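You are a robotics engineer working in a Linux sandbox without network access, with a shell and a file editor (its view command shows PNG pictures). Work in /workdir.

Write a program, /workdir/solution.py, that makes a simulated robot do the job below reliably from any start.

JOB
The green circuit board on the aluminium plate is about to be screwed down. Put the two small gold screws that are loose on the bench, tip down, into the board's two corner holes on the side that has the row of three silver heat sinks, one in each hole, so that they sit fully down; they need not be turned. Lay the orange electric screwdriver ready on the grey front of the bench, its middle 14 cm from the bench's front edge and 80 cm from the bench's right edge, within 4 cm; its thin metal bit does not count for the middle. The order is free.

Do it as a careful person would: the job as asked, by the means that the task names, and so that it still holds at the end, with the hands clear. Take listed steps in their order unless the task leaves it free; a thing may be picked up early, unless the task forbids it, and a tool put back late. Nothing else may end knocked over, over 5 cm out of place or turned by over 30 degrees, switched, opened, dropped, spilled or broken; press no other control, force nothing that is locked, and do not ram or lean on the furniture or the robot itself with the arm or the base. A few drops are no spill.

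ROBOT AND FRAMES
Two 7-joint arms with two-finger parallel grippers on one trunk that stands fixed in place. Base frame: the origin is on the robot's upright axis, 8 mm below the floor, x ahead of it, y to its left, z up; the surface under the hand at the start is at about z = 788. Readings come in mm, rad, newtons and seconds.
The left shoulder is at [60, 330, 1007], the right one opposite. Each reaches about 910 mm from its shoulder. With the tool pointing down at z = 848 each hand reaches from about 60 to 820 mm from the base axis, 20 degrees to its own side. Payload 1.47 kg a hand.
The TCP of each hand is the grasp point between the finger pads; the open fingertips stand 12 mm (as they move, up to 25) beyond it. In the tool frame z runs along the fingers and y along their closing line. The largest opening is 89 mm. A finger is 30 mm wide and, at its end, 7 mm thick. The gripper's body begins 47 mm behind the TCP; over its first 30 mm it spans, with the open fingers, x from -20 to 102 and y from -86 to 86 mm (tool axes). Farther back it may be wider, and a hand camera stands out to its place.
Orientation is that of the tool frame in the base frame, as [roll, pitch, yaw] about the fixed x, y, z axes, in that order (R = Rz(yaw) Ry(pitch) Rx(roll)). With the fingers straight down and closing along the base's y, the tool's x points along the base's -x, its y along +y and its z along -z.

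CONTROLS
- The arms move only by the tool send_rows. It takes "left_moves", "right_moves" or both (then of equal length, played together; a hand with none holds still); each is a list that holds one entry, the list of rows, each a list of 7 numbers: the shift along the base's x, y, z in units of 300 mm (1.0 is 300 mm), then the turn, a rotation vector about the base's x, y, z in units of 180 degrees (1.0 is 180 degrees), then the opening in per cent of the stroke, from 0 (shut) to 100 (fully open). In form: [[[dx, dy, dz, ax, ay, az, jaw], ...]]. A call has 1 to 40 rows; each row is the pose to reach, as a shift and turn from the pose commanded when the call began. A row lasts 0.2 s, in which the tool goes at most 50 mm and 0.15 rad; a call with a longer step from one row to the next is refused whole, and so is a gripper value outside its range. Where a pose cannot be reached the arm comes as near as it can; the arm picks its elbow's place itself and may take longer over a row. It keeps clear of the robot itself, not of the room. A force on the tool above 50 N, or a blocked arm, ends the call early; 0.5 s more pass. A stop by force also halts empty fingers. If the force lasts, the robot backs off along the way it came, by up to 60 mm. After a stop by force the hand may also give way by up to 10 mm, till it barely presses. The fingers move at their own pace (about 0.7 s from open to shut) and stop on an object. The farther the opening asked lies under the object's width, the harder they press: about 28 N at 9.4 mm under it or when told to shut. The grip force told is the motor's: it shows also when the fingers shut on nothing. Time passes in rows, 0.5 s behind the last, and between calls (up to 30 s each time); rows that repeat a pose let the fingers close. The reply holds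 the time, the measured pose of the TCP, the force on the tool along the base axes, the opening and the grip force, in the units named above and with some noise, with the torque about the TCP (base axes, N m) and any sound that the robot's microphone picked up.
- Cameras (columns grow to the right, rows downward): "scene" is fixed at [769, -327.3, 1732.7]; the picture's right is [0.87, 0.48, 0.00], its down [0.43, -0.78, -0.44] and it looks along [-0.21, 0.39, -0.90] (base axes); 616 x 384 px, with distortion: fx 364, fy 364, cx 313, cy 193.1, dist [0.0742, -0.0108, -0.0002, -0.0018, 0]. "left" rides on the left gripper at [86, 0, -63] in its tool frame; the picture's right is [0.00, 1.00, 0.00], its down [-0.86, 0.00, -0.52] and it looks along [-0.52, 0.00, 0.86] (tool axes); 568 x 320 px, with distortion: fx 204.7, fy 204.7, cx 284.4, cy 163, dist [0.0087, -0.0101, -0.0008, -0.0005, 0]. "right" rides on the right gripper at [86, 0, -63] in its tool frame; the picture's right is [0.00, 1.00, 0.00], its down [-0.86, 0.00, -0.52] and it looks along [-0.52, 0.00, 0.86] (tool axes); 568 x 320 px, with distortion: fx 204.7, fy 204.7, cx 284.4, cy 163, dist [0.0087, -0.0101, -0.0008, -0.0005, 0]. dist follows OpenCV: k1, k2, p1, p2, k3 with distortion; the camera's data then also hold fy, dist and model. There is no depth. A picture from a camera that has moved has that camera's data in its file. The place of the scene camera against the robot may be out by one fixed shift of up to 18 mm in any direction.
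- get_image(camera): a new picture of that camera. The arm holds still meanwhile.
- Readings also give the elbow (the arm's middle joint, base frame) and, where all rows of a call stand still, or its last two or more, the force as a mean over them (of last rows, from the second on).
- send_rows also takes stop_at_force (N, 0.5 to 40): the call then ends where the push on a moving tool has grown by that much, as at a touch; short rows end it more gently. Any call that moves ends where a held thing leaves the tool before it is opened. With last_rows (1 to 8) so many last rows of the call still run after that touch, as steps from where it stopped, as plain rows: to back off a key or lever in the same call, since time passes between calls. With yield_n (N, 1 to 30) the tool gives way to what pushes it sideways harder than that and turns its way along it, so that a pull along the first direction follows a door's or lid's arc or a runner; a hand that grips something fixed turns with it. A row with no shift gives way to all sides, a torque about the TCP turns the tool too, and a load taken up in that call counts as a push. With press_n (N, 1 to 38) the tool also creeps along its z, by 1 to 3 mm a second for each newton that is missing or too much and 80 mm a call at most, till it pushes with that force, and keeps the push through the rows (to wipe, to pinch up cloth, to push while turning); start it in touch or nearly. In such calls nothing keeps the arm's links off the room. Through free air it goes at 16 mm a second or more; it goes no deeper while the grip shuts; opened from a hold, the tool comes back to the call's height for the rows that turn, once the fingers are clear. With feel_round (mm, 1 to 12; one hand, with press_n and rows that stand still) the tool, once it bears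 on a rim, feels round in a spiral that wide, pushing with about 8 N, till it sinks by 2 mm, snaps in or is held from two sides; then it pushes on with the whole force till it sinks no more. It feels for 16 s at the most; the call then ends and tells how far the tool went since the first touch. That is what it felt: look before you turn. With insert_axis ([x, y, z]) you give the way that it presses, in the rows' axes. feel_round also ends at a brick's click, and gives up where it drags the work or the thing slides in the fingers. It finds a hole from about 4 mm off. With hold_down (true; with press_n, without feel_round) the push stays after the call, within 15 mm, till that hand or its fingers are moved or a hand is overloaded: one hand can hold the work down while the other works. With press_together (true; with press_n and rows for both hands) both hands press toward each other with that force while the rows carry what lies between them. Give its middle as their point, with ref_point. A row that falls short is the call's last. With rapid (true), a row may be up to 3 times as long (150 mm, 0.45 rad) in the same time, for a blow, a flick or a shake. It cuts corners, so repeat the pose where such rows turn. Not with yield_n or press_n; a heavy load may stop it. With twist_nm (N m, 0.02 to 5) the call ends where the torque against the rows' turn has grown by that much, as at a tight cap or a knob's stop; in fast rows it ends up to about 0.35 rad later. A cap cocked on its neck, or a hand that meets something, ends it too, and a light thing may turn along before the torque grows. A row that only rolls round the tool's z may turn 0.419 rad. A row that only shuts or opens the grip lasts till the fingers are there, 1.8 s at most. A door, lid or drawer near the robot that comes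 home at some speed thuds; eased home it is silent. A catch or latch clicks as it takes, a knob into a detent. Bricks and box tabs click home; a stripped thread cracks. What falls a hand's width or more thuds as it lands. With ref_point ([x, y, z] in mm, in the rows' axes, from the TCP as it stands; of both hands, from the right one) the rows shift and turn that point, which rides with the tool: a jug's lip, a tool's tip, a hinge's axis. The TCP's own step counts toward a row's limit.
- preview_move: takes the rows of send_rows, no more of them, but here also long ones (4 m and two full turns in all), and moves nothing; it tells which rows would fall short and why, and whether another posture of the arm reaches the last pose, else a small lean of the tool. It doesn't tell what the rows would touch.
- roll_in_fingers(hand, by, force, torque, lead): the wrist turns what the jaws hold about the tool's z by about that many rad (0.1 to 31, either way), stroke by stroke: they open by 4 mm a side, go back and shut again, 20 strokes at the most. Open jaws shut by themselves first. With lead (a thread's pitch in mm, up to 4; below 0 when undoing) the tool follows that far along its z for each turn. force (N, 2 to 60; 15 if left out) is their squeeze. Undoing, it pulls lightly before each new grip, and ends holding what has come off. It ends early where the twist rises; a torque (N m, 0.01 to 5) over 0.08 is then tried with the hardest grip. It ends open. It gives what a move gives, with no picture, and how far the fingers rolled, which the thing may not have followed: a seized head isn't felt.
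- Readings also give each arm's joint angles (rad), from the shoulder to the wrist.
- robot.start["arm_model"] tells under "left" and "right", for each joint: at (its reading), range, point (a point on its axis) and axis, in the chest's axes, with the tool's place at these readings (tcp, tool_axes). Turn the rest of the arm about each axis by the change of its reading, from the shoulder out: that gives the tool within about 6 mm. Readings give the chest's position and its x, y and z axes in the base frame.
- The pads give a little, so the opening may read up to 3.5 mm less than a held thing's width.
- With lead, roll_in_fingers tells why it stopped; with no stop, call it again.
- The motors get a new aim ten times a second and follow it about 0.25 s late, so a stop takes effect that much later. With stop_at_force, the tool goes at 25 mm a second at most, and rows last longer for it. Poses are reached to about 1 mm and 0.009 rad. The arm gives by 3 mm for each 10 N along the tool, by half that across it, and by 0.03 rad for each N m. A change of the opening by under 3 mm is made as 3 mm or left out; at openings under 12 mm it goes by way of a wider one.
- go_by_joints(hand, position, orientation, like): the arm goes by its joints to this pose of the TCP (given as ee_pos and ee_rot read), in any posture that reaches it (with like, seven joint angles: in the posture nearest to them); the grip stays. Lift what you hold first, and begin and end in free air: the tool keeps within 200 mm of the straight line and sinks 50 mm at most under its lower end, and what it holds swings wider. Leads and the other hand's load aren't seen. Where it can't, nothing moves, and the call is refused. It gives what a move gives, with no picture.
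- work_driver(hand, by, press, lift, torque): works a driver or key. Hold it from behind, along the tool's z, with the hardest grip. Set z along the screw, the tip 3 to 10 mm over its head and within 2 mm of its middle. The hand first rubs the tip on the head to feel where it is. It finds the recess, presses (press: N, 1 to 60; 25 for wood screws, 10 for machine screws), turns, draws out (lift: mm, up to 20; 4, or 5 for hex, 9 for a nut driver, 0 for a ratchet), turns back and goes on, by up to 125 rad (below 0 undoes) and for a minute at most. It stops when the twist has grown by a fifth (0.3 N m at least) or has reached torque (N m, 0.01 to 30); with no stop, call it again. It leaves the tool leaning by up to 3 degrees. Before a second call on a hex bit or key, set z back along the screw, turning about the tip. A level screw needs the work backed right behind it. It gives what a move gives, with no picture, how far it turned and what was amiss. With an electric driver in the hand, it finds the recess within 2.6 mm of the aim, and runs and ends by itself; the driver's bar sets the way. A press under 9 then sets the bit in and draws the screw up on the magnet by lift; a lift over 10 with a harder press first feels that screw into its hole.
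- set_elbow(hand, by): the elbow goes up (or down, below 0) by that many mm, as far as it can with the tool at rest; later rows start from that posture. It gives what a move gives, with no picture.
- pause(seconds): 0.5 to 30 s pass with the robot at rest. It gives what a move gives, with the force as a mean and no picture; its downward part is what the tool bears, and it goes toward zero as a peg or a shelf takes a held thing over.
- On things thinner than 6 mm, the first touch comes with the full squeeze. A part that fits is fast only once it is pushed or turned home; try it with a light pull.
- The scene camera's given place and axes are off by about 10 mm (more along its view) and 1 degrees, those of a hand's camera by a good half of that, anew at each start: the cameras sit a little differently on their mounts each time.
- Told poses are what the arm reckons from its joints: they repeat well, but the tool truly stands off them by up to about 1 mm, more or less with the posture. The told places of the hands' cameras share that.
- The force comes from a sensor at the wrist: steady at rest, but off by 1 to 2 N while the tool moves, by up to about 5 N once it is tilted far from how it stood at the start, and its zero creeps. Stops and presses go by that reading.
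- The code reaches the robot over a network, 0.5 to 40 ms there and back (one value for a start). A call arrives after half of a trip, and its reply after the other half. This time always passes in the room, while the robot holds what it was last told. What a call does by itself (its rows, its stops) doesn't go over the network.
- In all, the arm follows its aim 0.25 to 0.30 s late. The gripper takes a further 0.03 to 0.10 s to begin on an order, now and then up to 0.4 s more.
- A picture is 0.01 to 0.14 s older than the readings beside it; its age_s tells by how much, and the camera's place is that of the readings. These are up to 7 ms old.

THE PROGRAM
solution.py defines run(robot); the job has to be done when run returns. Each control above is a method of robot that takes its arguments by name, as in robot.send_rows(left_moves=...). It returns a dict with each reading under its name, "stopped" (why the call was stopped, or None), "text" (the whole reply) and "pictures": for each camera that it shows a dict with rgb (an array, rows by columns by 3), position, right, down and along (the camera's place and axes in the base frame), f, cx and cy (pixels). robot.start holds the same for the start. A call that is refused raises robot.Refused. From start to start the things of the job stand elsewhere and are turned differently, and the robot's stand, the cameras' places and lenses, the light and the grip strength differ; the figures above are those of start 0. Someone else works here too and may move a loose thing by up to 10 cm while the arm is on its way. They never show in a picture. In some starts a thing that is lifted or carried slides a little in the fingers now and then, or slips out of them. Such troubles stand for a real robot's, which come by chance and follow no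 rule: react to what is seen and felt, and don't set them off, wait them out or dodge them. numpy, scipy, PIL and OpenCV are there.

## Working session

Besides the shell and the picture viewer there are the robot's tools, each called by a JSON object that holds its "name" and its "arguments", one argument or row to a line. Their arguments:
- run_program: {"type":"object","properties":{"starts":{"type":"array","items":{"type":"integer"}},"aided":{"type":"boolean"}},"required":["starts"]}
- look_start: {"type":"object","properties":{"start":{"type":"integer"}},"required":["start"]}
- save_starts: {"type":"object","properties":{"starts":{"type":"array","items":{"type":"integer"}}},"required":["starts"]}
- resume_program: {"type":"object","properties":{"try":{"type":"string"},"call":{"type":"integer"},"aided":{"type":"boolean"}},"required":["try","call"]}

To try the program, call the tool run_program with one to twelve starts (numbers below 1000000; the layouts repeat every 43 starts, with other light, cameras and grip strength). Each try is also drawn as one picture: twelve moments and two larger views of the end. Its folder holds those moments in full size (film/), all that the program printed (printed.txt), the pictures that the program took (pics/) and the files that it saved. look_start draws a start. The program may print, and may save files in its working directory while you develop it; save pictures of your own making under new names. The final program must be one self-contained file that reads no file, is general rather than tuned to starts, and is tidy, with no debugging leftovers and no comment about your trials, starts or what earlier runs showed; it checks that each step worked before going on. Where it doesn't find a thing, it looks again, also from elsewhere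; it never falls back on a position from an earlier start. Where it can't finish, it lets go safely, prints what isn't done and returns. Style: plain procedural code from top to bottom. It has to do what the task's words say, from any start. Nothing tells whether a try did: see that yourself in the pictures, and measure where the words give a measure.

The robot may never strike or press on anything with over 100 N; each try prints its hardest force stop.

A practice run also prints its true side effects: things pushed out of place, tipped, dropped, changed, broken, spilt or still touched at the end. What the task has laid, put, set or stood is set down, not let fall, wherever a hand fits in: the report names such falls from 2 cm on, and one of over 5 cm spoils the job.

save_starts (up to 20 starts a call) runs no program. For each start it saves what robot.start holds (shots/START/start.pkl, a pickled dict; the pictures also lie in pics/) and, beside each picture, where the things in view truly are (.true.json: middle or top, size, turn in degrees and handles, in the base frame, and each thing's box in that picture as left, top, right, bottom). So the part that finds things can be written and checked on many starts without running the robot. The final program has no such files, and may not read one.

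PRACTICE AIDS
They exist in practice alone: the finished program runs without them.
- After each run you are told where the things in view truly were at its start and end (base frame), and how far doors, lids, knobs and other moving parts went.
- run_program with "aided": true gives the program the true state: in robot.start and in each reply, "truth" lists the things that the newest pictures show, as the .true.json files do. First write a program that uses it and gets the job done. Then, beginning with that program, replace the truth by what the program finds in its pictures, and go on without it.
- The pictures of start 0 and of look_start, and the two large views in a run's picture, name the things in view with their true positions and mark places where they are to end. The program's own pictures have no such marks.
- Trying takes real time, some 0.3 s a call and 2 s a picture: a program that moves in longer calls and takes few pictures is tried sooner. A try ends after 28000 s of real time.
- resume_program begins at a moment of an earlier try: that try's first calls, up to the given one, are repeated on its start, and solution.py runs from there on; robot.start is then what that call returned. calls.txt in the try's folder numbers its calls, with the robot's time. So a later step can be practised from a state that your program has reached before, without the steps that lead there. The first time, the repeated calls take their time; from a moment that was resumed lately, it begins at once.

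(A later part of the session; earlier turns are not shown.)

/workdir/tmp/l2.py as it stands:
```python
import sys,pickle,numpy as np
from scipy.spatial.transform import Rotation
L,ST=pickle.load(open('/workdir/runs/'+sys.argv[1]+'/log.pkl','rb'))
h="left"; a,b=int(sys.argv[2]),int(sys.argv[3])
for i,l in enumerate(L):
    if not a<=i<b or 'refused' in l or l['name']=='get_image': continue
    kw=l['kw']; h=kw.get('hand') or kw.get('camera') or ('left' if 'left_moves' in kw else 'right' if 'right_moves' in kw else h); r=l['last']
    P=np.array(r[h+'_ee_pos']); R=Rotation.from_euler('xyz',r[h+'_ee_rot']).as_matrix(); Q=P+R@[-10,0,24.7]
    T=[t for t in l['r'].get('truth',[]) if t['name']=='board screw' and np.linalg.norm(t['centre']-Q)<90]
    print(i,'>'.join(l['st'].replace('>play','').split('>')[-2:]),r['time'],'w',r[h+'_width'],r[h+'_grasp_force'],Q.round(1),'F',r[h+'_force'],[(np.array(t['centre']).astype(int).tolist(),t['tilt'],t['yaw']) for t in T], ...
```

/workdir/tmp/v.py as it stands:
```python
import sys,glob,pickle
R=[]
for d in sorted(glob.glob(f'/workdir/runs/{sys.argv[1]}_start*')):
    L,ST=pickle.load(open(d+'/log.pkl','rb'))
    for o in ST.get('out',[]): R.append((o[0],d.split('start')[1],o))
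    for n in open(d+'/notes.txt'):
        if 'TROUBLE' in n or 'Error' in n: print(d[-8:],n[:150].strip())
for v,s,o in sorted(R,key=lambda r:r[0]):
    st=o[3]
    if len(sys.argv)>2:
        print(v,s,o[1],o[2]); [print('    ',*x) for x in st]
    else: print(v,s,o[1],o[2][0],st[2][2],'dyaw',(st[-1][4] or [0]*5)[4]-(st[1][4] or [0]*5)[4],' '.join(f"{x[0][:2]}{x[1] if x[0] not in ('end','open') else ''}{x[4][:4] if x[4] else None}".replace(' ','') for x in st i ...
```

{"name": "run_program", "arguments": {
  "starts": [43,86,95,138,9,52,16,181,224,267,102,145],
  "aided": true
}}

```text
start 43: the program ran to its end; ended at 229 s after 167 calls; force stops 0; side effects: none; picture: runs/024_start43/film.png
truly, at the start (base frame, mm): near left screw hole top [707.0, 196.0, 795.0], turned -94.0 degrees; near right screw hole top [704.0, 29.0, 795.0], turned -94.0 degrees; electric screwdriver middle [589.0, -227.0, 808.0], turned -95.0 degrees; grey bench front top [480.0, 275.0, 786.0], turned -94.0 degrees; direction switch middle [586.0, -223.0, 832.0], slid to 0.0 (shut 0.0, open 9.0); torque ring middle [596.0, -126.0, 808.0], turned to -0.0 degrees (shut -60.0, open 60.0); screwdriver bit middle [600.0, -85.0, 808.0], turned to -0.0 degrees (shut 0.0, open 360.0); screwdriver trigger middle [616.0, -183.0, 808.0], turned to -0.0 degrees (shut 0.0, open 6.0)
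truly, at the end (base frame, mm): near left screw hole top [707.0, 196.0, 795.0], turned -94.0 degrees; near right screw hole top [704.0, 29.0, 795.0], turned -94.0 degrees; electric screwdriver middle [589.0, -227.0, 808.0], turned -95.0 degrees; grey bench front top [480.0, 275.0, 786.0], turned -94.0 degrees; direction switch middle [586.0, -223.0, 832.0], slid to 0.0 (shut 0.0, open 9.0)
truly, parts that move: direction switch slides from 0 (shut) to 9 (open) mm: 0 at the start, 0 to 0 on the way, 0 at the end; torque ring turns from -60 (shut) to 60 (open) degrees: -0 at the start, -0 to -0 on the way, -0 at the end; screwdriver bit turns from 0 (shut) to 360 (open) degrees: -0 at the start, -0 to -0 on the way, -0 at the end; screwdriver trigger turns from 0 (shut) to 6 (open) degrees: -0 at the start, -0 to -0 on the way, -0 at the end; air screwdriver bit turns from 0 (shut) to 360 (open) degrees: 0 at the start, 0 to 0 on the way, 0 at the end

start 86: the program ran to its end; ended at 210 s after 155 calls; force stops 0; side effects: none; picture: runs/024_start86/film.png
truly, at the start (base frame, mm): near left screw hole top [707.0, 196.0, 786.0], turned -94.0 degrees; near right screw hole top [704.0, 29.0, 786.0], turned -94.0 degrees; electric screwdriver middle [589.0, -227.0, 799.0], turned -95.0 degrees; grey bench front top [480.0, 275.0, 777.0], turned -94.0 degrees; direction switch middle [586.0, -223.0, 823.0], slid to 0.0 (shut 0.0, open 9.0); torque ring middle [596.0, -126.0, 799.0], turned to -0.0 degrees (shut -60.0, open 60.0); screwdriver bit middle [600.0, -85.0, 799.0], turned to -0.0 degrees (shut 0.0, open 360.0); screwdriver trigger middle [616.0, -183.0, 799.0], turned to -0.0 degrees (shut 0.0, open 6.0); air screwdriver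 bit middle [768.0, -116.0, 785.0], turned to 0.0 degrees (shut 0.0, open 360.0)
truly, at the end (base frame, mm): near left screw hole top [707.0, 196.0, 786.0], turned -94.0 degrees; electric screwdriver middle [589.0, -227.0, 799.0], turned -95.0 degrees; grey bench front top [480.0, 275.0, 777.0], turned -94.0 degrees; direction switch middle [586.0, -223.0, 823.0], slid to 0.0 (shut 0.0, open 9.0)
truly, parts that move: direction switch slides from 0 (shut) to 9 (open) mm: 0 at the start, 0 to 0 on the way, 0 at the end; torque ring turns from -60 (shut) to 60 (open) degrees: -0 at the start, -0 to -0 on the way, -0 at the end; screwdriver bit turns from 0 (shut) to 360 (open) degrees: -0 at the start, -0 to -0 on the way, -0 at the end; screwdriver trigger turns from 0 (shut) to 6 (open) degrees: -0 at the start, -0 to -0 on the way, -0 at the end; air screwdriver bit turns from 0 (shut) to 360 (open) degrees: 0 at the start, 0 to 0 on the way, 0 at the end

start 95: the program ran to its end; ended at 233 s after 171 calls; force stops 0; side effects: none; picture: runs/024_start95/film.png
truly, at the start (base frame, mm): near left screw hole top [713.0, 174.0, 782.0], turned -87.0 degrees; near right screw hole top [730.0, 8.0, 782.0], turned -87.0 degrees; electric screwdriver middle [653.0, -230.0, 795.0], turned -168.0 degrees; grey bench front top [477.0, 224.0, 773.0], turned -87.0 degrees
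truly, at the end (base frame, mm): near left screw hole top [713.0, 174.0, 782.0], turned -87.0 degrees; near right screw hole top [730.0, 8.0, 782.0], turned -87.0 degrees; electric screwdriver middle [653.0, -230.0, 795.0], turned -168.0 degrees; grey bench front top [477.0, 224.0, 773.0], turned -87.0 degrees
truly, parts that move: direction switch slides from 0 (shut) to 9 (open) mm: 0 at the start, 0 to 0 on the way, 0 at the end; air screwdriver bit turns from 0 (shut) to 360 (open) degrees: 0 at the start, 0 to 0 on the way, 0 at the end; torque ring turns from -60 (shut) to 60 (open) degrees: 0 at the start, 0 to 0 on the way, 0 at the end; screwdriver trigger turns from 0 (shut) to 6 (open) degrees: -0 at the start, -0 to -0 on the way, -0 at the end; screwdriver bit turns from 0 (shut) to 360 (open) degrees: -0 at the start, -0 to -0 on the way, -0 at the end

start 138: the program ran to its end; ended at 266 s after 186 calls; force stops 0; side effects: none; picture: runs/024_start138/film.png
truly, at the start (base frame, mm): near left screw hole top [713.0, 174.0, 783.0], turned -87.0 degrees; near right screw hole top [730.0, 8.0, 783.0], turned -87.0 degrees; electric screwdriver middle [653.0, -230.0, 796.0], turned -168.0 degrees; grey bench front top [477.0, 224.0, 774.0], turned -87.0 degrees; direction switch middle [656.0, -226.0, 820.0], slid to 0.0 (shut 0.0, open 9.0)
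truly, at the end (base frame, mm): near left screw hole top [713.0, 174.0, 783.0], turned -87.0 degrees; near right screw hole top [730.0, 8.0, 783.0], turned -87.0 degrees; electric screwdriver middle [653.0, -230.0, 796.0], turned -168.0 degrees; grey bench front top [477.0, 224.0, 774.0], turned -87.0 degrees
truly, parts that move: direction switch slides from 0 (shut) to 9 (open) mm: 0 at the start, 0 to 0 on the way, 0 at the end; air screwdriver bit turns from 0 (shut) to 360 (open) degrees: 0 at the start, 0 to 0 on the way, 0 at the end; torque ring turns from -60 (shut) to 60 (open) degrees: 0 at the start, 0 to 0 on the way, 0 at the end; screwdriver trigger turns from 0 (shut) to 6 (open) degrees: -0 at the start, -0 to -0 on the way, -0 at the end; screwdriver bit turns from 0 (shut) to 360 (open) degrees: -0 at the start, -0 to -0 on the way, -0 at the end; air screwdriver lever turns from 0 (shut) to 6 (open) degrees: -0 at the start, -0 to -0 on the way, -0 at the end

start 9: the program ran to its end; ended at 205 s after 154 calls; force stops 0; side effects: none; picture: runs/024_start9/film.png
truly, at the start (base frame, mm): near left screw hole top [713.0, 174.0, 786.0], turned -87.0 degrees; near right screw hole top [730.0, 8.0, 786.0], turned -87.0 degrees; electric screwdriver middle [653.0, -230.0, 798.0], turned -168.0 degrees; grey bench front top [477.0, 224.0, 776.0], turned -87.0 degrees; direction switch middle [656.0, -226.0, 823.0], slid to 0.0 (shut 0.0, open 9.0); screwdriver trigger middle [704.0, -243.0, 798.0], turned to -0.0 degrees (shut 0.0, open 6.0); torque ring middle [752.0, -207.0, 798.0], turned to 0.0 degrees (shut -60.0, open 60.0); screwdriver bit middle [792.0, -199.0, 798.0], turned to -0.0 degrees (shut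 0.0, open 360.0); bright blue parts bin middle [650.0, 478.0, 799.0], turned -89.0 degrees; air screwdriver bit middle [811.0, -128.0, 785.0], turned to 0.0 degrees (shut 0.0, open 360.0)
truly, at the end (base frame, mm): near left screw hole top [713.0, 174.0, 786.0], turned -87.0 degrees; near right screw hole top [730.0, 8.0, 786.0], turned -87.0 degrees; electric screwdriver middle [653.0, -230.0, 798.0], turned -168.0 degrees; grey bench front top [477.0, 224.0, 776.0], turned -87.0 degrees
truly, parts that move: direction switch slides from 0 (shut) to 9 (open) mm: 0 at the start, 0 to 0 on the way, 0 at the end; screwdriver trigger turns from 0 (shut) to 6 (open) degrees: -0 at the start, -0 to -0 on the way, -0 at the end; torque ring turns from -60 (shut) to 60 (open) degrees: 0 at the start, 0 to 0 on the way, 0 at the end; screwdriver bit turns from 0 (shut) to 360 (open) degrees: -0 at the start, -0 to -0 on the way, -0 at the end; air screwdriver bit turns from 0 (shut) to 360 (open) degrees: 0 at the start, 0 to 0 on the way, 0 at the end

start 52: the program ran to its end; ended at 305 s after 208 calls; force stops 0; side effects: none; picture: runs/024_start52/film.png
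truly, at the start (base frame, mm): near left screw hole top [713.0, 174.0, 786.0], turned -87.0 degrees; near right screw hole top [730.0, 8.0, 786.0], turned -87.0 degrees; electric screwdriver middle [653.0, -231.0, 799.0], turned -169.0 degrees; grey bench front top [477.0, 224.0, 777.0], turned -87.0 degrees; direction switch middle [656.0, -227.0, 823.0], slid to 0.0 (shut 0.0, open 9.0); screwdriver trigger middle [704.0, -243.0, 799.0], turned to -0.0 degrees (shut 0.0, open 6.0); torque ring middle [751.0, -207.0, 799.0], turned to 0.0 degrees (shut -60.0, open 60.0); screwdriver bit middle [792.0, -199.0, 799.0], turned to -0.0 degrees (shut 0.0, open 360.0); air screwdriver bit middle [811.0, -128.0, 785.0], turned to 0.0 degrees (shut 0.0, open 360.0)
truly, at the end (base frame, mm): near left screw hole top [713.0, 174.0, 786.0], turned -87.0 degrees; near right screw hole top [730.0, 8.0, 786.0], turned -87.0 degrees; electric screwdriver middle [653.0, -231.0, 799.0], turned -169.0 degrees; grey bench front top [477.0, 224.0, 777.0], turned -87.0 degrees
truly, parts that move: direction switch slides from 0 (shut) to 9 (open) mm: 0 at the start, 0 to 0 on the way, 0 at the end; screwdriver trigger turns from 0 (shut) to 6 (open) degrees: -0 at the start, -0 to -0 on the way, -0 at the end; torque ring turns from -60 (shut) to 60 (open) degrees: 0 at the start, 0 to 0 on the way, 0 at the end; screwdriver bit turns from 0 (shut) to 360 (open) degrees: -0 at the start, -0 to -0 on the way, -0 at the end; air screwdriver bit turns from 0 (shut) to 360 (open) degrees: 0 at the start, 0 to 0 on the way, 0 at the end

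start 16: the program ran to its end; ended at 277 s after 197 calls; force stops 0; side effects: none; picture: runs/024_start16/film.png
truly, at the start (base frame, mm): near left screw hole top [680.0, 151.0, 787.0], turned -85.0 degrees; near right screw hole top [703.0, -14.0, 787.0], turned -85.0 degrees; electric screwdriver middle [647.0, -297.0, 800.0], turned -156.0 degrees; grey bench front top [443.0, 193.0, 778.0], turned -85.0 degrees; screwdriver trigger middle [699.0, -298.0, 800.0], turned to -0.0 degrees (shut 0.0, open 6.0); torque ring middle [738.0, -253.0, 800.0], turned to 0.0 degrees (shut -60.0, open 60.0); screwdriver bit middle [775.0, -237.0, 800.0], turned to -0.0 degrees (shut 0.0, open 360.0)
truly, at the end (base frame, mm): near left screw hole top [680.0, 151.0, 787.0], turned -85.0 degrees; near right screw hole top [703.0, -14.0, 787.0], turned -85.0 degrees; electric screwdriver middle [647.0, -297.0, 800.0], turned -156.0 degrees; grey bench front top [443.0, 193.0, 778.0], turned -85.0 degrees; direction switch middle [649.0, -293.0, 824.0], slid to 0.0 (shut 0.0, open 9.0)
truly, parts that move: screwdriver trigger turns from 0 (shut) to 6 (open) degrees: -0 at the start, -0 to -0 on the way, -0 at the end; torque ring turns from -60 (shut) to 60 (open) degrees: 0 at the start, 0 to 0 on the way, 0 at the end; screwdriver bit turns from 0 (shut) to 360 (open) degrees: -0 at the start, -0 to -0 on the way, -0 at the end; direction switch slides from 0 (shut) to 9 (open) mm: 0 at the start, 0 to 0 on the way, 0 at the end; air screwdriver bit turns from 0 (shut) to 360 (open) degrees: 0 at the start, 0 to 0 on the way, 0 at the end

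start 181: the program ran to its end; ended at 220 s after 159 calls; force stops 0; side effects: none; picture: runs/024_start181/film.png
truly, at the start (base frame, mm): board screw middle [363.0, 298.0, 787.0], turned -87.0 degrees; near left screw hole top [560.0, 216.0, 797.0], turned -87.0 degrees; board screw middle [372.0, 128.0, 787.0], turned -87.0 degrees; near right screw hole top [578.0, 50.0, 797.0], turned -87.0 degrees; electric screwdriver middle [501.0, -188.0, 810.0], turned -168.0 degrees; grey bench front top [325.0, 266.0, 788.0], turned -87.0 degrees; direction switch middle [504.0, -184.0, 834.0], slid to 0.0 (shut 0.0, open 9.0); screwdriver trigger middle [551.0, -200.0, 810.0], turned to -0.0 degrees (shut 0.0, open 6.0); bright blue parts bin middle [497.0, 520.0, 811.0], turned -89.0 degrees; torque ring middle [599.0, -165.0, 810.0], turned to 0.0 degrees (shut -60.0, open 60.0); dark blue parts bin middle [572.0, 518.0, 808.0], turned -88.0 degrees; power board middle [641.0, 141.0, 827.0], turned -84.0 degrees; screwdriver bit middle [640.0, -157.0, 810.0], turned to -0.0 degrees (shut 0.0, open 360.0); dark green screw box middle [656.0, 497.0, 814.0], turned -89.0 degrees; air screwdriver bit middle [659.0, -85.0, 796.0], turned to 0.0 degrees (shut 0.0, open 360.0); aluminium chassis plate middle [662.0, 118.0, 835.0], turned -84.0 degrees
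truly, at the end (base frame, mm): near right screw hole top [578.0, 50.0, 797.0], turned -87.0 degrees; electric screwdriver middle [501.0, -188.0, 810.0], turned -168.0 degrees; grey bench front top [325.0, 266.0, 788.0], turned -87.0 degrees; screwdriver cord middle [606.0, -511.0, 793.0]; direction switch middle [504.0, -184.0, 834.0], slid to 0.0 (shut 0.0, open 9.0); screwdriver trigger middle [551.0, -200.0, 810.0], turned to -0.0 degrees (shut 0.0, open 6.0); bright blue parts bin middle [497.0, 520.0, 811.0], turned -89.0 degrees; terminal screw middle [501.0, 674.0, 791.0], turned 114.0 degrees
truly, parts that move: direction switch slides from 0 (shut) to 9 (open) mm: 0 at the start, 0 to 0 on the way, 0 at the end; screwdriver trigger turns from 0 (shut) to 6 (open) degrees: -0 at the start, -0 to -0 on the way, -0 at the end; torque ring turns from -60 (shut) to 60 (open) degrees: 0 at the start, 0 to 0 on the way, 0 at the end; screwdriver bit turns from 0 (shut) to 360 (open) degrees: -0 at the start, -0 to -0 on the way, -0 at the end; air screwdriver bit turns from 0 (shut) to 360 (open) degrees: 0 at the start, 0 to 0 on the way, 0 at the end

start 224: the program ran to its end; ended at 235 s after 169 calls; force stops 0; side effects: none; picture: runs/024_start224/film.png
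truly, at the start (base frame, mm): board screw middle [363.0, 298.0, 786.0], turned -87.0 degrees; near left screw hole top [560.0, 216.0, 797.0], turned -87.0 degrees; board screw middle [372.0, 128.0, 786.0], turned -87.0 degrees; near right screw hole top [578.0, 50.0, 797.0], turned -87.0 degrees; electric screwdriver middle [501.0, -189.0, 809.0], turned -169.0 degrees; grey bench front top [325.0, 266.0, 787.0], turned -87.0 degrees; direction switch middle [504.0, -185.0, 834.0], slid to 0.0 (shut 0.0, open 9.0); screwdriver trigger middle [551.0, -201.0, 809.0], turned to -0.0 degrees (shut 0.0, open 6.0); torque ring middle [599.0, -165.0, 809.0], turned to 0.0 degrees (shut -60.0, open 60.0); screwdriver bit middle [640.0, -157.0, 809.0], turned to -0.0 degrees (shut 0.0, open 360.0); air screwdriver bit middle [659.0, -86.0, 796.0], turned to 0.0 degrees (shut 0.0, open 360.0); power board middle [641.0, 140.0, 827.0], turned -84.0 degrees; aluminium chassis plate middle [662.0, 118.0, 835.0], turned -84.0 degrees; coiled air hose middle [812.0, -181.0, 1047.0]; thermistor wire middle [723.0, 39.0, 843.0]; sensor lead middle [732.0, -41.0, 803.0]
truly, at the end (base frame, mm): near left screw hole top [560.0, 216.0, 797.0], turned -87.0 degrees; electric screwdriver middle [501.0, -189.0, 809.0], turned -169.0 degrees; grey bench front top [325.0, 266.0, 787.0], turned -87.0 degrees; screwdriver cord middle [605.0, -512.0, 793.0]; direction switch middle [504.0, -185.0, 834.0], slid to 0.0 (shut 0.0, open 9.0); screwdriver trigger middle [551.0, -201.0, 809.0], turned to -0.0 degrees (shut 0.0, open 6.0); bright blue parts bin middle [497.0, 520.0, 810.0], turned -89.0 degrees; terminal screw middle [501.0, 674.0, 790.0], turned 114.0 degrees
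truly, parts that move: direction switch slides from 0 (shut) to 9 (open) mm: 0 at the start, 0 to 0 on the way, 0 at the end; screwdriver trigger turns from 0 (shut) to 6 (open) degrees: -0 at the start, -0 to -0 on the way, -0 at the end; torque ring turns from -60 (shut) to 60 (open) degrees: 0 at the start, 0 to 0 on the way, 0 at the end; screwdriver bit turns from 0 (shut) to 360 (open) degrees: -0 at the start, -0 to -0 on the way, -0 at the end; air screwdriver bit turns from 0 (shut) to 360 (open) degrees: 0 at the start, 0 to 0 on the way, 0 at the end

start 267: the program ran to its end; ended at 204 s after 153 calls; force stops 0; side effects: none; picture: runs/024_start267/film.png
truly, at the start (base frame, mm): board screw middle [363.0, 298.0, 778.0], turned -87.0 degrees; near left screw hole top [560.0, 216.0, 789.0], turned -87.0 degrees; board screw middle [372.0, 128.0, 778.0], turned -87.0 degrees; near right screw hole top [578.0, 50.0, 789.0], turned -87.0 degrees; electric screwdriver middle [501.0, -188.0, 801.0], turned -168.0 degrees; grey bench front top [325.0, 266.0, 780.0], turned -87.0 degrees; direction switch middle [504.0, -184.0, 826.0], slid to 0.0 (shut 0.0, open 9.0); bright blue parts bin middle [497.0, 520.0, 802.0], turned -89.0 degrees; dark blue parts bin middle [572.0, 518.0, 799.0], turned -88.0 degrees; screwdriver trigger middle [551.0, -200.0, 801.0], turned to -0.0 degrees (shut 0.0, open 6.0); dark green screw box middle [656.0, 497.0, 805.0], turned -89.0 degrees; power board middle [641.0, 141.0, 819.0], turned -84.0 degrees; torque ring middle [599.0, -165.0, 801.0], turned to 0.0 degrees (shut -60.0, open 60.0); screwdriver bit middle [640.0, -157.0, 801.0], turned to -0.0 degrees (shut 0.0, open 360.0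); terminal screw middle [520.0, 639.0, 782.0], turned 107.0 degrees; air screwdriver bit middle [659.0, -85.0, 788.0], turned to 0.0 degrees (shut 0.0, open 360.0)
truly, at the end (base frame, mm): near left screw hole top [560.0, 216.0, 789.0], turned -87.0 degrees; near right screw hole top [578.0, 50.0, 789.0], turned -87.0 degrees; electric screwdriver middle [501.0, -188.0, 801.0], turned -168.0 degrees; grey bench front top [325.0, 266.0, 780.0], turned -87.0 degrees; screwdriver cord middle [606.0, -511.0, 785.0]; direction switch middle [504.0, -184.0, 826.0], slid to 0.0 (shut 0.0, open 9.0); screwdriver trigger middle [551.0, -200.0, 801.0], turned to -0.0 degrees (shut 0.0, open 6.0); bright blue parts bin middle [497.0, 520.0, 802.0], turned -89.0 degrees
truly, parts that move: direction switch slides from 0 (shut) to 9 (open) mm: 0 at the start, 0 to 0 on the way, 0 at the end; screwdriver trigger turns from 0 (shut) to 6 (open) degrees: -0 at the start, -0 to -0 on the way, -0 at the end; torque ring turns from -60 (shut) to 60 (open) degrees: 0 at the start, 0 to 0 on the way, 0 at the end; screwdriver bit turns from 0 (shut) to 360 (open) degrees: -0 at the start, -0 to -0 on the way, -0 at the end; air screwdriver bit turns from 0 (shut) to 360 (open) degrees: 0 at the start, 0 to 0 on the way, 0 at the end

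start 102: the program ran to its end; ended at 243 s after 181 calls; force stops 0; side effects: none; picture: runs/024_start102/film.png
truly, at the start (base frame, mm): near left screw hole top [680.0, 151.0, 790.0], turned -85.0 degrees; near right screw hole top [703.0, -14.0, 790.0], turned -85.0 degrees; electric screwdriver middle [647.0, -297.0, 803.0], turned -156.0 degrees; grey bench front top [443.0, 193.0, 781.0], turned -85.0 degrees; direction switch middle [649.0, -293.0, 827.0], slid to 0.0 (shut 0.0, open 9.0); screwdriver trigger middle [699.0, -298.0, 803.0], turned to -0.0 degrees (shut 0.0, open 6.0); torque ring middle [738.0, -253.0, 803.0], turned to 0.0 degrees (shut -60.0, open 60.0); screwdriver bit middle [775.0, -237.0, 803.0], turned to -0.0 degrees (shut 0.0, open 360.0); bright blue parts bin middle [606.0, 453.0, 804.0], turned -87.0 degrees; air screwdriver bit middle [789.0, -147.0, 789.0], turned to 0.0 degrees (shut 0.0, open 360.0)
truly, at the end (base frame, mm): near left screw hole top [680.0, 151.0, 790.0], turned -85.0 degrees; near right screw hole top [703.0, -14.0, 790.0], turned -85.0 degrees; electric screwdriver middle [647.0, -297.0, 803.0], turned -156.0 degrees; grey bench front top [443.0, 193.0, 781.0], turned -85.0 degrees; direction switch middle [649.0, -293.0, 827.0], slid to 0.0 (shut 0.0, open 9.0)
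truly, parts that move: direction switch slides from 0 (shut) to 9 (open) mm: 0 at the start, 0 to 0 on the way, 0 at the end; screwdriver trigger turns from 0 (shut) to 6 (open) degrees: -0 at the start, -0 to -0 on the way, -0 at the end; torque ring turns from -60 (shut) to 60 (open) degrees: 0 at the start, 0 to 0 on the way, 0 at the end; screwdriver bit turns from 0 (shut) to 360 (open) degrees: -0 at the start, -0 to -0 on the way, -0 at the end; air screwdriver bit turns from 0 (shut) to 360 (open) degrees: 0 at the start, 0 to 0 on the way, 0 at the end

start 145: the program ran to its end; ended at 257 s after 188 calls; force stops 0; side effects: none; picture: runs/024_start145/film.png
truly, at the start (base frame, mm): near left screw hole top [680.0, 151.0, 782.0], turned -85.0 degrees; near right screw hole top [703.0, -14.0, 782.0], turned -85.0 degrees; electric screwdriver middle [647.0, -297.0, 795.0], turned -156.0 degrees; grey bench front top [443.0, 193.0, 773.0], turned -85.0 degrees; direction switch middle [649.0, -293.0, 819.0], slid to 0.0 (shut 0.0, open 9.0); screwdriver trigger middle [699.0, -298.0, 795.0], turned to -0.0 degrees (shut 0.0, open 6.0); torque ring middle [738.0, -253.0, 795.0], turned to 0.0 degrees (shut -60.0, open 60.0); screwdriver bit middle [775.0, -237.0, 795.0], turned to -0.0 degrees (shut 0.0, open 360.0); air screwdriver bit middle [789.0, -147.0, 781.0], turned to 0.0 degrees (shut 0.0, open 360.0)
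truly, at the end (base frame, mm): near left screw hole top [680.0, 151.0, 782.0], turned -85.0 degrees; near right screw hole top [703.0, -14.0, 782.0], turned -85.0 degrees; electric screwdriver middle [647.0, -297.0, 795.0], turned -156.0 degrees; grey bench front top [443.0, 193.0, 773.0], turned -85.0 degrees; direction switch middle [649.0, -293.0, 819.0], slid to 0.0 (shut 0.0, open 9.0)
truly, parts that move: direction switch slides from 0 (shut) to 9 (open) mm: 0 at the start, 0 to 0 on the way, 0 at the end; screwdriver trigger turns from 0 (shut) to 6 (open) degrees: -0 at the start, -0 to -0 on the way, -0 at the end; torque ring turns from -60 (shut) to 60 (open) degrees: 0 at the start, 0 to 0 on the way, 0 at the end; screwdriver bit turns from 0 (shut) to 360 (open) degrees: -0 at the start, -0 to -0 on the way, -0 at the end; air screwdriver bit turns from 0 (shut) to 360 (open) degrees: 0 at the start, 0 to 0 on the way, 0 at the end; air screwdriver lever turns from 0 (shut) to 6 (open) degrees: -0 at the start, -0 to -0 on the way, -0 at the end
```

```bash
cd /workdir && python3 tmp/v.py 024
```

```text
G 102 1 l 6.8 dyaw 189 op[0,-3,2,0] to[0.5,3.7,2.0][0,-3,2,1] sl[-0.7,-0.9,2.1][0,3,6,46] pr[0.4,-0.0,-0.3][1,3,4,46] en[1,-1,2,0]
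G 138 1 l 6.9 dyaw 10 op[-1,-4,2,0] to[-0.2,3.5,2.6][-1,-4,2,0] sl[0.2,-0.5,2.8][0,0,0,0] pr[0.0,-0.4,0.2][0,0,0,0] en[0,1,0,0]
G 145 1 l 6.5 dyaw 9 op[0,-3,1,0] to[-0.3,3.2,2.6][0,-3,1,0] sl[0.5,-0.7,2.4][0,0,-1,0] pr[-0.3,0.6,0.6][0,0,-1,0] en[0,0,-1,0]
G 16 1 l 6.9 dyaw -1 op[0,-3,1,0] to[0.3,3.5,1.9][0,-3,1,0] sl[-0.3,-0.7,2.0][0,1,-1,0] pr[-0.3,-0.1,-0.3][0,1,-1,0] en[0,1,-1,0]
G 181 1 l 6.8 dyaw -19 op[1,-3,2,0] to[0.1,2.9,2.2][0,-3,2,0] sl[-0.0,-0.7,1.9][0,-1,1,22] pr[0.1,0.2,2.2][0,-1,1,23] en[0,-1,1,22]
G 224 -1 l 6.8 dyaw -37 op[0,3,1,0] to[0.1,2.9,2.1][0,3,1,0] sl[-0.5,-0.2,2.0][-1,0,-1,0] pr[0.8,0.0,0.3][-1,0,-1,0] en[-1,0,-1,0]
G 267 -1 l 6.8 dyaw 6 op[-1,3,1,0] to[0.1,3.3,2.5][-1,3,1,0] sl[-0.5,-0.7,2.5][0,0,-1,0] pr[0.2,0.0,0.3][0,0,-1,0] en[0,0,-1,0]
G 43 1 l 6.5 dyaw 37 op[0,-3,1,0] to[-0.0,3.5,3.1][0,-3,1,0] sl[0.4,-1.3,3.3][0,0,-1,0] pr[-0.3,0.3,1.1][1,0,-1,0] en[1,0,-1,0]
G 52 -1 l 6.9 dyaw -22 op[1,3,1,0] to[0.3,3.1,1.2][1,3,2,1] sl[0.3,-0.1,1.1][1,-1,1,13] pr[0.0,-0.1,0.3][1,-1,1,20] en[0,0,-1,0]
G 86 -1 l 6.8 dyaw -2 op[0,3,1,0] to[-0.3,3.6,2.0][0,4,1,1] sl[0.3,-0.8,1.9][0,0,1,1] pr[-0.0,0.2,0.4][0,0,-1,0] en[0,0,-1,0]
G 9 -1 l 6.8 dyaw -5 op[0,3,1,0] to[0.5,3.5,1.6][0,3,1,0] sl[0.4,-0.8,1.4][0,0,-1,0] pr[-0.3,-0.2,0.0][0,0,-1,0] en[0,0,-1,0]
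G 95 -1 l 6.8 dyaw 44 op[0,3,2,0] to[0.7,3.7,1.5][0,3,2,0] sl[-0.3,-0.7,1.2][0,0,-1,0] pr[0.0,-0.3,-0.1][0,0,-1,0] en[0,0,-1,0]
H 102 -1 r 6.8 dyaw 21 op[0,4,2,0] to[-0.2,3.7,2.3][0,4,2,0] sl[0.3,-0.8,2.2][0,0,-1,0] pr[-0.4,-0.1,-0.3][0,0,-1,0] en[0,0,-1,0]
H 138 -1 l 6.4 dyaw 1 op[0,0,0,0] to[0.2,2.9,2.1][0,0,0,0] sl[-0.2,-0.4,1.8][0,0,0,0] pr[0.1,-0.1,-0.1][0,0,0,0] en[0,0,0,0]
H 145 -1 r 6.8 dyaw 9 op[-1,3,1,0] to[0.2,3.3,2.1][-1,3,1,1] sl[0.4,-0.8,2.1][0,0,-1,0] pr[-0.5,0.3,-0.1][0,0,-1,0] en[0,0,-1,0]
H 16 -1 r 6.9 dyaw -16 op[-1,4,1,0] to[-0.2,3.5,2.3][-1,4,1,0] sl[0.6,-0.1,2.2][-3,-1,7,9] pr[0.1,-0.4,-0.2][-4,-1,5,9] en[-8,-1,-9,0]
H 181 -1 l 6.8 dyaw 5 op[-1,4,2,0] to[0.4,3.4,2.2][-1,4,2,0] sl[-0.4,-0.6,2.5][0,0,-1,0] pr[0.3,-0.5,-0.1][0,0,-1,0] en[0,0,-1,0]
H 224 1 l 6.5 dyaw 16 op[1,-3,1,0] to[-0.2,3.5,2.4][0,-3,1,0] sl[0.6,-0.4,1.6][-1,0,1,7] pr[-0.2,-1.2,2.0][-1,2,1,6] en[-1,2,1,0]
H 267 1 l 6.5 dyaw -8 op[0,-3,1,0] to[0.3,3.4,2.4][0,-3,1,0] sl[-0.2,-0.7,2.4][0,0,-1,0] pr[0.4,0.5,0.3][0,0,-1,0] en[0,0,-1,0]
H 43 -1 l 6.8 dyaw 0 op[0,4,1,0] to[0.0,3.2,2.1][0,4,1,0] sl[-0.0,0.1,1.8][0,1,2,7] pr[-0.4,-0.5,-0.1][0,0,-1,0] en[0,0,-1,0]
H 52 1 l 6.4 dyaw 22 op[0,-3,1,0] to[0.2,3.4,2.2][1,-3,2,0] sl[-0.9,-1.1,2.1][0,0,-1,0] pr[0.3,0.6,0.0][0,0,-1,0] en[0,0,-1,0]
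H 86 1 l 6.8 dyaw -3 op[0,-3,1,0] to[-0.2,3.1,2.1][0,-3,1,0] sl[0.1,-0.4,2.2][1,0,-1,0] pr[0.3,-0.3,-0.4][1,0,-1,0] en[1,0,-1,0]
H 9 1 l 6.8 dyaw 8 op[0,-3,1,0] to[0.6,3.5,2.2][0,-3,1,0] sl[0.4,-0.6,2.3][-1,0,-1,0] pr[-0.5,-0.1,0.0][-1,0,-1,0] en[-1,0,-1,0]
H 95 1 l 6.8 dyaw 0 op[0,-3,2,0] to[0.1,3.1,2.3][0,-3,2,0] sl[0.7,-0.2,2.3][-1,0,-1,0] pr[0.0,0.1,-0.2][-1,0,-1,0] en[-1,0,-1,0]
```

```bash
cd /workdir && python3 - <<'E'
import sys,glob,pickle
for d in sorted(glob.glob('/workdir/runs/02[24]_start*')):
    L,ST=pickle.load(open(d+'/log.pkl','rb'))
    print(d[14:],*[f"{o[1]} w{o[3][0][2]} F{o[3][0][3]} {o[3][0][4]}>{o[3][1][4]} |".replace(', ',',') for o in ST['out']])
E
python3 - <<'E'
import pickle
L,ST=pickle.load(open('/workdir/runs/024_start138/log.pkl','rb'))
print([r[0] for r in ST['pinch_screw']])
L,ST=pickle.load(open('/workdir/runs/022_start43/log.pkl','rb'))
print([r[0] for r in ST['pinch_screw']])
E
```

```text
022_start129 1 w7.3 F0.7 [1,-2,2,1,-129]>[1,-2,2,0,-129] | -1 w7.3 F0.4 [0,3,2,2,-95]>[0,3,2,0,-95] |
022_start138 1 w7.1 F0.5 [-1,-2,2,1,-87]>[-1,-2,2,0,-87] | -1 w7.1 F0.2 [0,2,3,9,-87]>[0,2,2,0,-89] |
022_start14 1 w7.1 F-0.2 [0,-2,1,0,-87]>[0,-2,1,0,-86] | -1 w7.1 F-0.3 [0,3,1,2,-87]>[0,2,1,0,-87] |
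022_start16 1 w7.1 F0.6 [0,-2,1,1,-85]>[0,-2,1,0,-85] | -1 w7.1 F1.2 [0,3,2,2,-85]>[0,3,1,0,-85] |
022_start172 1 w7.2 F0.5 [1,-2,2,1,-94]>[1,-2,2,0,-94] | -1 w7.2 F0.4 [0,2,2,2,-94]>[0,2,2,0,-94] |
022_start43 1 w7.3 F0.7 [0,-2,2,1,-95]>[0,-2,1,0,-95] | -1 w7.3 F0.7 [0,2,2,2,-135]>[-28,-7,-6,80,-84] |
022_start52 1 w7.1 F0.2 [0,-3,2,1,-87]>[0,-3,1,0,-87] | -1 w7.1 F0.3 [0,2,3,10,-127]>[-1,2,1,0,-127] |
022_start57 1 w7.2 F0.7 [0,-2,1,1,-115]>[0,-2,1,0,-115] | -1 w7.2 F0.7 [0,3,1,1,-87]>[0,3,1,0,-87] |
022_start59 1 w7.0 F1.0 [0,-2,2,2,-126]>[0,-1,1,0,-126] | -1 w7.0 F0.6 [1,3,2,2,-85]>[1,3,1,0,-85] |
022_start86 1 w7.2 F0.4 [0,-2,1,2,-94]>[0,-2,1,0,-94] | -1 w7.2 F0.3 [0,3,1,2,-94]>[0,3,1,0,-94] |
022_start9 1 w7.2 F1.1 [-1,-2,1,0,-87]>[-1,-2,1,0,-86] | -1 w7.2 F0.5 [0,2,2,9,-88]>[0,2,1,0,-89] |
022_start95 1 w7.2 F0.5 [0,-3,2,0,-87]>[0,-3,2,0,-87] | -1 w7.2 F0.1 [0,1,2,10,-88]>[0,0,-1,0,-86] |
024_start102 1 w7.3 F0.4 [0,-2,2,1,-85]>[0,-3,2,0,-85] | -1 w7.3 F0.3 [0,4,2,3,-85]>[0,4,2,0,-86] |
024_start138 1 w7.1 F0.4 [-1,-4,2,1,-124]>[-1,-4,2,0,-125] | -1 w7.1 F-0.1 [0,3,3,10,-117]>[0,0,0,0,-115] |
024_start145 1 w7.1 F0.8 [0,-3,1,5,-114]>[0,-3,1,0,-114] | -1 w7.1 F0.8 [-1,3,1,3,-85]>[-1,3,1,0,-85] |
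024_start16 1 w7.1 F0.8 [0,-3,1,0,-85]>[0,-3,1,0,-85] | -1 w7.1 F0.9 [-1,4,1,3,-86]>[-1,4,1,0,-85] |
024_start181 1 w7.3 F0.5 [0,-3,2,0,-87]>[1,-3,2,0,-87] | -1 w7.3 F0.3 [-1,4,2,1,-87]>[-1,4,2,0,-87] |
024_start224 1 w7.1 F0.7 [0,-3,1,1,-124]>[1,-3,1,0,-124] | -1 w7.1 F0.9 [0,3,1,1,-87]>[0,3,1,0,-87] |
024_start267 1 w7.2 F0.7 [0,-3,1,2,-121]>[0,-3,1,0,-121] | -1 w7.2 F1.1 [-1,3,1,1,-121]>[-1,3,1,0,-122] |
024_start43 1 w7.3 F0.8 [0,-3,2,1,-140]>[0,-3,1,0,-140] | -1 w7.3 F0.4 [0,4,2,2,-94]>[0,4,1,0,-94] |
024_start52 1 w7.1 F0.4 [0,-3,2,1,-124]>[0,-3,1,0,-125] | -1 w7.1 F0.1 [2,3,3,11,-89]>[1,3,1,0,-90] |
024_start86 1 w7.2 F0.2 [0,-3,1,1,-94]>[0,-3,1,0,-94] | -1 w7.2 F0.1 [0,3,1,1,-94]>[0,3,1,0,-94] |
024_start9 1 w7.2 F0.8 [0,-3,1,1,-87]>[0,-3,1,0,-87] | -1 w7.2 F0.5 [0,3,2,10,-87]>[0,3,1,0,-86] |
024_start95 1 w7.2 F0.3 [0,-3,2,1,-87]>[0,-3,2,0,-87] | -1 w7.2 F0.5 [0,3,2,9,-87]>[0,3,2,0,-85] |
[58, 123]
[52, 109]
```

```bash
cd /workdir && python3 - <<'E'
import sys,glob,pickle,numpy as np
np.set_printoptions(precision=2,suppress=True,linewidth=200)
n=0;tot=0
for d in sorted(glob.glob('/workdir/runs/0[12]?_start*')):
    if int(d[14:17])<16: continue
    L,ST=pickle.load(open(d+'/log.pkl','rb')); seen=set()
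    for i,l in enumerate(L):
        tot+=l['name']=='go_by_joints'
        if 'refused' in l:
            k=str(l['kw'].get('position'))
            if k in seen: continue
            seen.add(k); r=l['last']
            print(d[14:],i,l['st'][-50:],l['kw'].get('hand'),np.round(l['kw'].get('position')),np.round(l['kw'].get('orientation'),2),l['refused'])
            for h in('left','right'): print('    ',h,r[h+'_ee_pos'],r[h+'_ee_rot'],r[h+'_joint angles'],r[h+'_elbow'])
print(tot)
E
python3 - <<'E'
import pickle
s=pickle.load(open('/workdir/shots/0/start.pkl','rb'))
for h in('left','right'):
    m=s['arm_model'][h]
    print(h, [ (j['range']) for j in (m['joints'] if 'joints' in m else m)] if isinstance(m,(dict,list)) else m)
E
python3 tmp/l2.py 018_start43 405 420 | cut -c1-150
```

```text
018_start46 195 _through>tend_driver>take_hand>locate_camera>swing right [487. 233. 973.] [3.14 0.   3.14] it found no way there; nothing moved
     left [329.7, 450.0, 1047.2] [-3.142, -0.004, -2.346] [-2.253, 1.093, 2.384, 2.304, -0.665, 1.744, -2.002] [-65.0, 541.1, 1175.9]
     right [420.1, 100.4, 987.5] [3.14, 0.197, 3.138] [-0.162, 0.962, 1.67, 1.684, -1.152, 1.583, -1.585] [303.0, -317.1, 1179.0]
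018_start46 203 _through>tend_driver>take_hand>locate_camera>swing right [488. 233. 973.] [3.14 0.   3.14] it found no way there; nothing moved
     left [329.7, 450.0, 1047.2] [-3.142, -0.004, -2.346] [-2.253, 1.093, 2.384, 2.304, -0.665, 1.744, -2.002] [-65.0, 541.1, 1175.9]
     right [420.2, 100.0, 987.8] [3.14, 0.197, 3.138] [-0.173, 0.876, 1.607, 1.691, -1.075, 1.511, -1.613] [290.0, -317.0, 1195.9]
018_start46 207 _through>tend_driver>take_hand>locate_camera>swing right [489. 233. 973.] [3.14 0.   3.14] it found no way there; nothing moved
     left [329.7, 450.0, 1047.2] [-3.142, -0.004, -2.346] [-2.253, 1.093, 2.384, 2.304, -0.665, 1.744, -2.002] [-65.0, 541.1, 1175.9]
     right [420.2, 100.0, 987.8] [3.14, 0.197, 3.138] [-0.175, 0.82, 1.566, 1.696, -1.021, 1.466, -1.635] [279.9, -315.7, 1207.1]
018_start46 211 _through>tend_driver>take_hand>locate_camera>swing right [487. 233. 973.] [3.14 0.   3.14] it found no way there; nothing moved
     left [329.7, 450.0, 1047.2] [-3.142, -0.004, -2.346] [-2.253, 1.093, 2.384, 2.304, -0.665, 1.744, -2.002] [-65.0, 541.1, 1175.9]
     right [420.1, 100.0, 987.7] [3.14, 0.197, 3.138] [-0.176, 0.777, 1.532, 1.702, -0.981, 1.431, -1.653] [272.9, -314.1, 1215.1]
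018_start46 215 _through>tend_driver>take_hand>locate_camera>swing right [487. 232. 973.] [3.14 0.   3.14] it found no way there; nothing moved
     left [329.7, 450.0, 1047.2] [-3.142, -0.004, -2.346] [-2.253, 1.093, 2.384, 2.304, -0.665, 1.744, -2.002] [-65.0, 541.1, 1175.9]
     right [420.1, 100.1, 987.8] [3.14, 0.197, 3.138] [-0.173, 0.754, 1.515, 1.702, -0.96, 1.414, -1.663] [269.2, -313.0, 1218.1]
018_start46 219 _through>tend_driver>take_hand>locate_camera>swing right [487. 232. 973.] [3.14 0.   3.14] it found no way there; nothing moved
     left [329.7, 450.0, 1047.2] [-3.142, -0.004, -2.346] [-2.253, 1.093, 2.384, 2.304, -0.665, 1.744, -2.002] [-65.0, 541.1, 1175.9]
     right [420.1, 100.1, 987.8] [3.14, 0.197, 3.138] [-0.171, 0.707, 1.475, 1.709, -0.913, 1.377, -1.686] [260.1, -310.9, 1227.1]
022_start86 158 swing left [ 150.  600. 1060.] [ 3.14 -0.2  -1.34] it found no way there; nothing moved
     left [634.8, 28.7, 955.7] [3.136, 0.014, 3.107] [-0.096, 0.934, 1.131, 1.112, -0.829, 1.524, -2.325] [312.1, 307.0, 1163.0]
     right [329.9, -450.6, 1060.2] [-3.141, 0.0, 2.341] [-2.234, 1.089, 2.4, 2.267, -0.658, 1.777, -1.991] [-61.1, -541.7, 1177.1]
977
406 tend_driver>move 484.5 w 88.4 0.0 [ 583.4 -253.4  844.6] F [-0.4, -0.3, 0.0] []  
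407 tend_driver>look 485.6 w 88.4 0.1 [ 583.4 -253.2  844.5] F [-0.3, -0.1, 0.3] []  
409 tend_driver>move 486.4 w 88.9 0.1 [ 583.8 -250.4  820.3] F [-0.2, 0.5, 0.8] []  
410 tend_driver>touch_down 488.5 w 88.4 0.0 [ 584.4 -252.   790.1] F [-0.4, -0.3, 0.2] []  
411 tend_driver>set_jaw 490.0 w 43.9 27.2 [ 583.5 -251.8  790.2] F [-3.2, -1.6, 1.4] []  
412 rise>move 491.5 w 43.9 27.0 [ 584.4 -251.9  804. ] F [-0.3, -0.5, -5.8] []  
413 tend_driver>move 493.8 w 44.5 26.1 [ 507.4 -244.6  811.1] F [7.5, -0.6, 6.7] []  
414 tend_driver>move 494.5 w 44.5 27.0 [ 507.2 -244.7  811.1] F [10.7, -0.8, 18.6] []  
415 tend_driver>move 495.2 w 44.5 26.5 [ 507.  -244.7  811.1] F [13.6, 0.6, 29.6] []  
416 let_go>set_jaw 496.4 w 44.5 26.5 [ 506.9 -244.8  811.1] F [13.6, 0.6, 29.9] []  
417 let_go>touch_down 497.4 w 44.5 26.9 [ 505.2 -244.5  811.5] F [-4.0, -1.8, 2.3] [] stopped in row 3 (right hand): the force on the tool changed 
418 let_go>set_jaw 499.4 w 88.9 0.1 [ 505.5 -244.3  811.6] F [-0.2, -0.1, 0.4] []  
419 rise>move 500.5 w 88.9 0.2 [ 506.6 -244.3  835.9] F [-0.3, -0.2, 0.1] []  Traceback (most recent call last):
  File "<stdin>", line 5, in <module>
TypeError: string indices must be integers, not 'str'
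```

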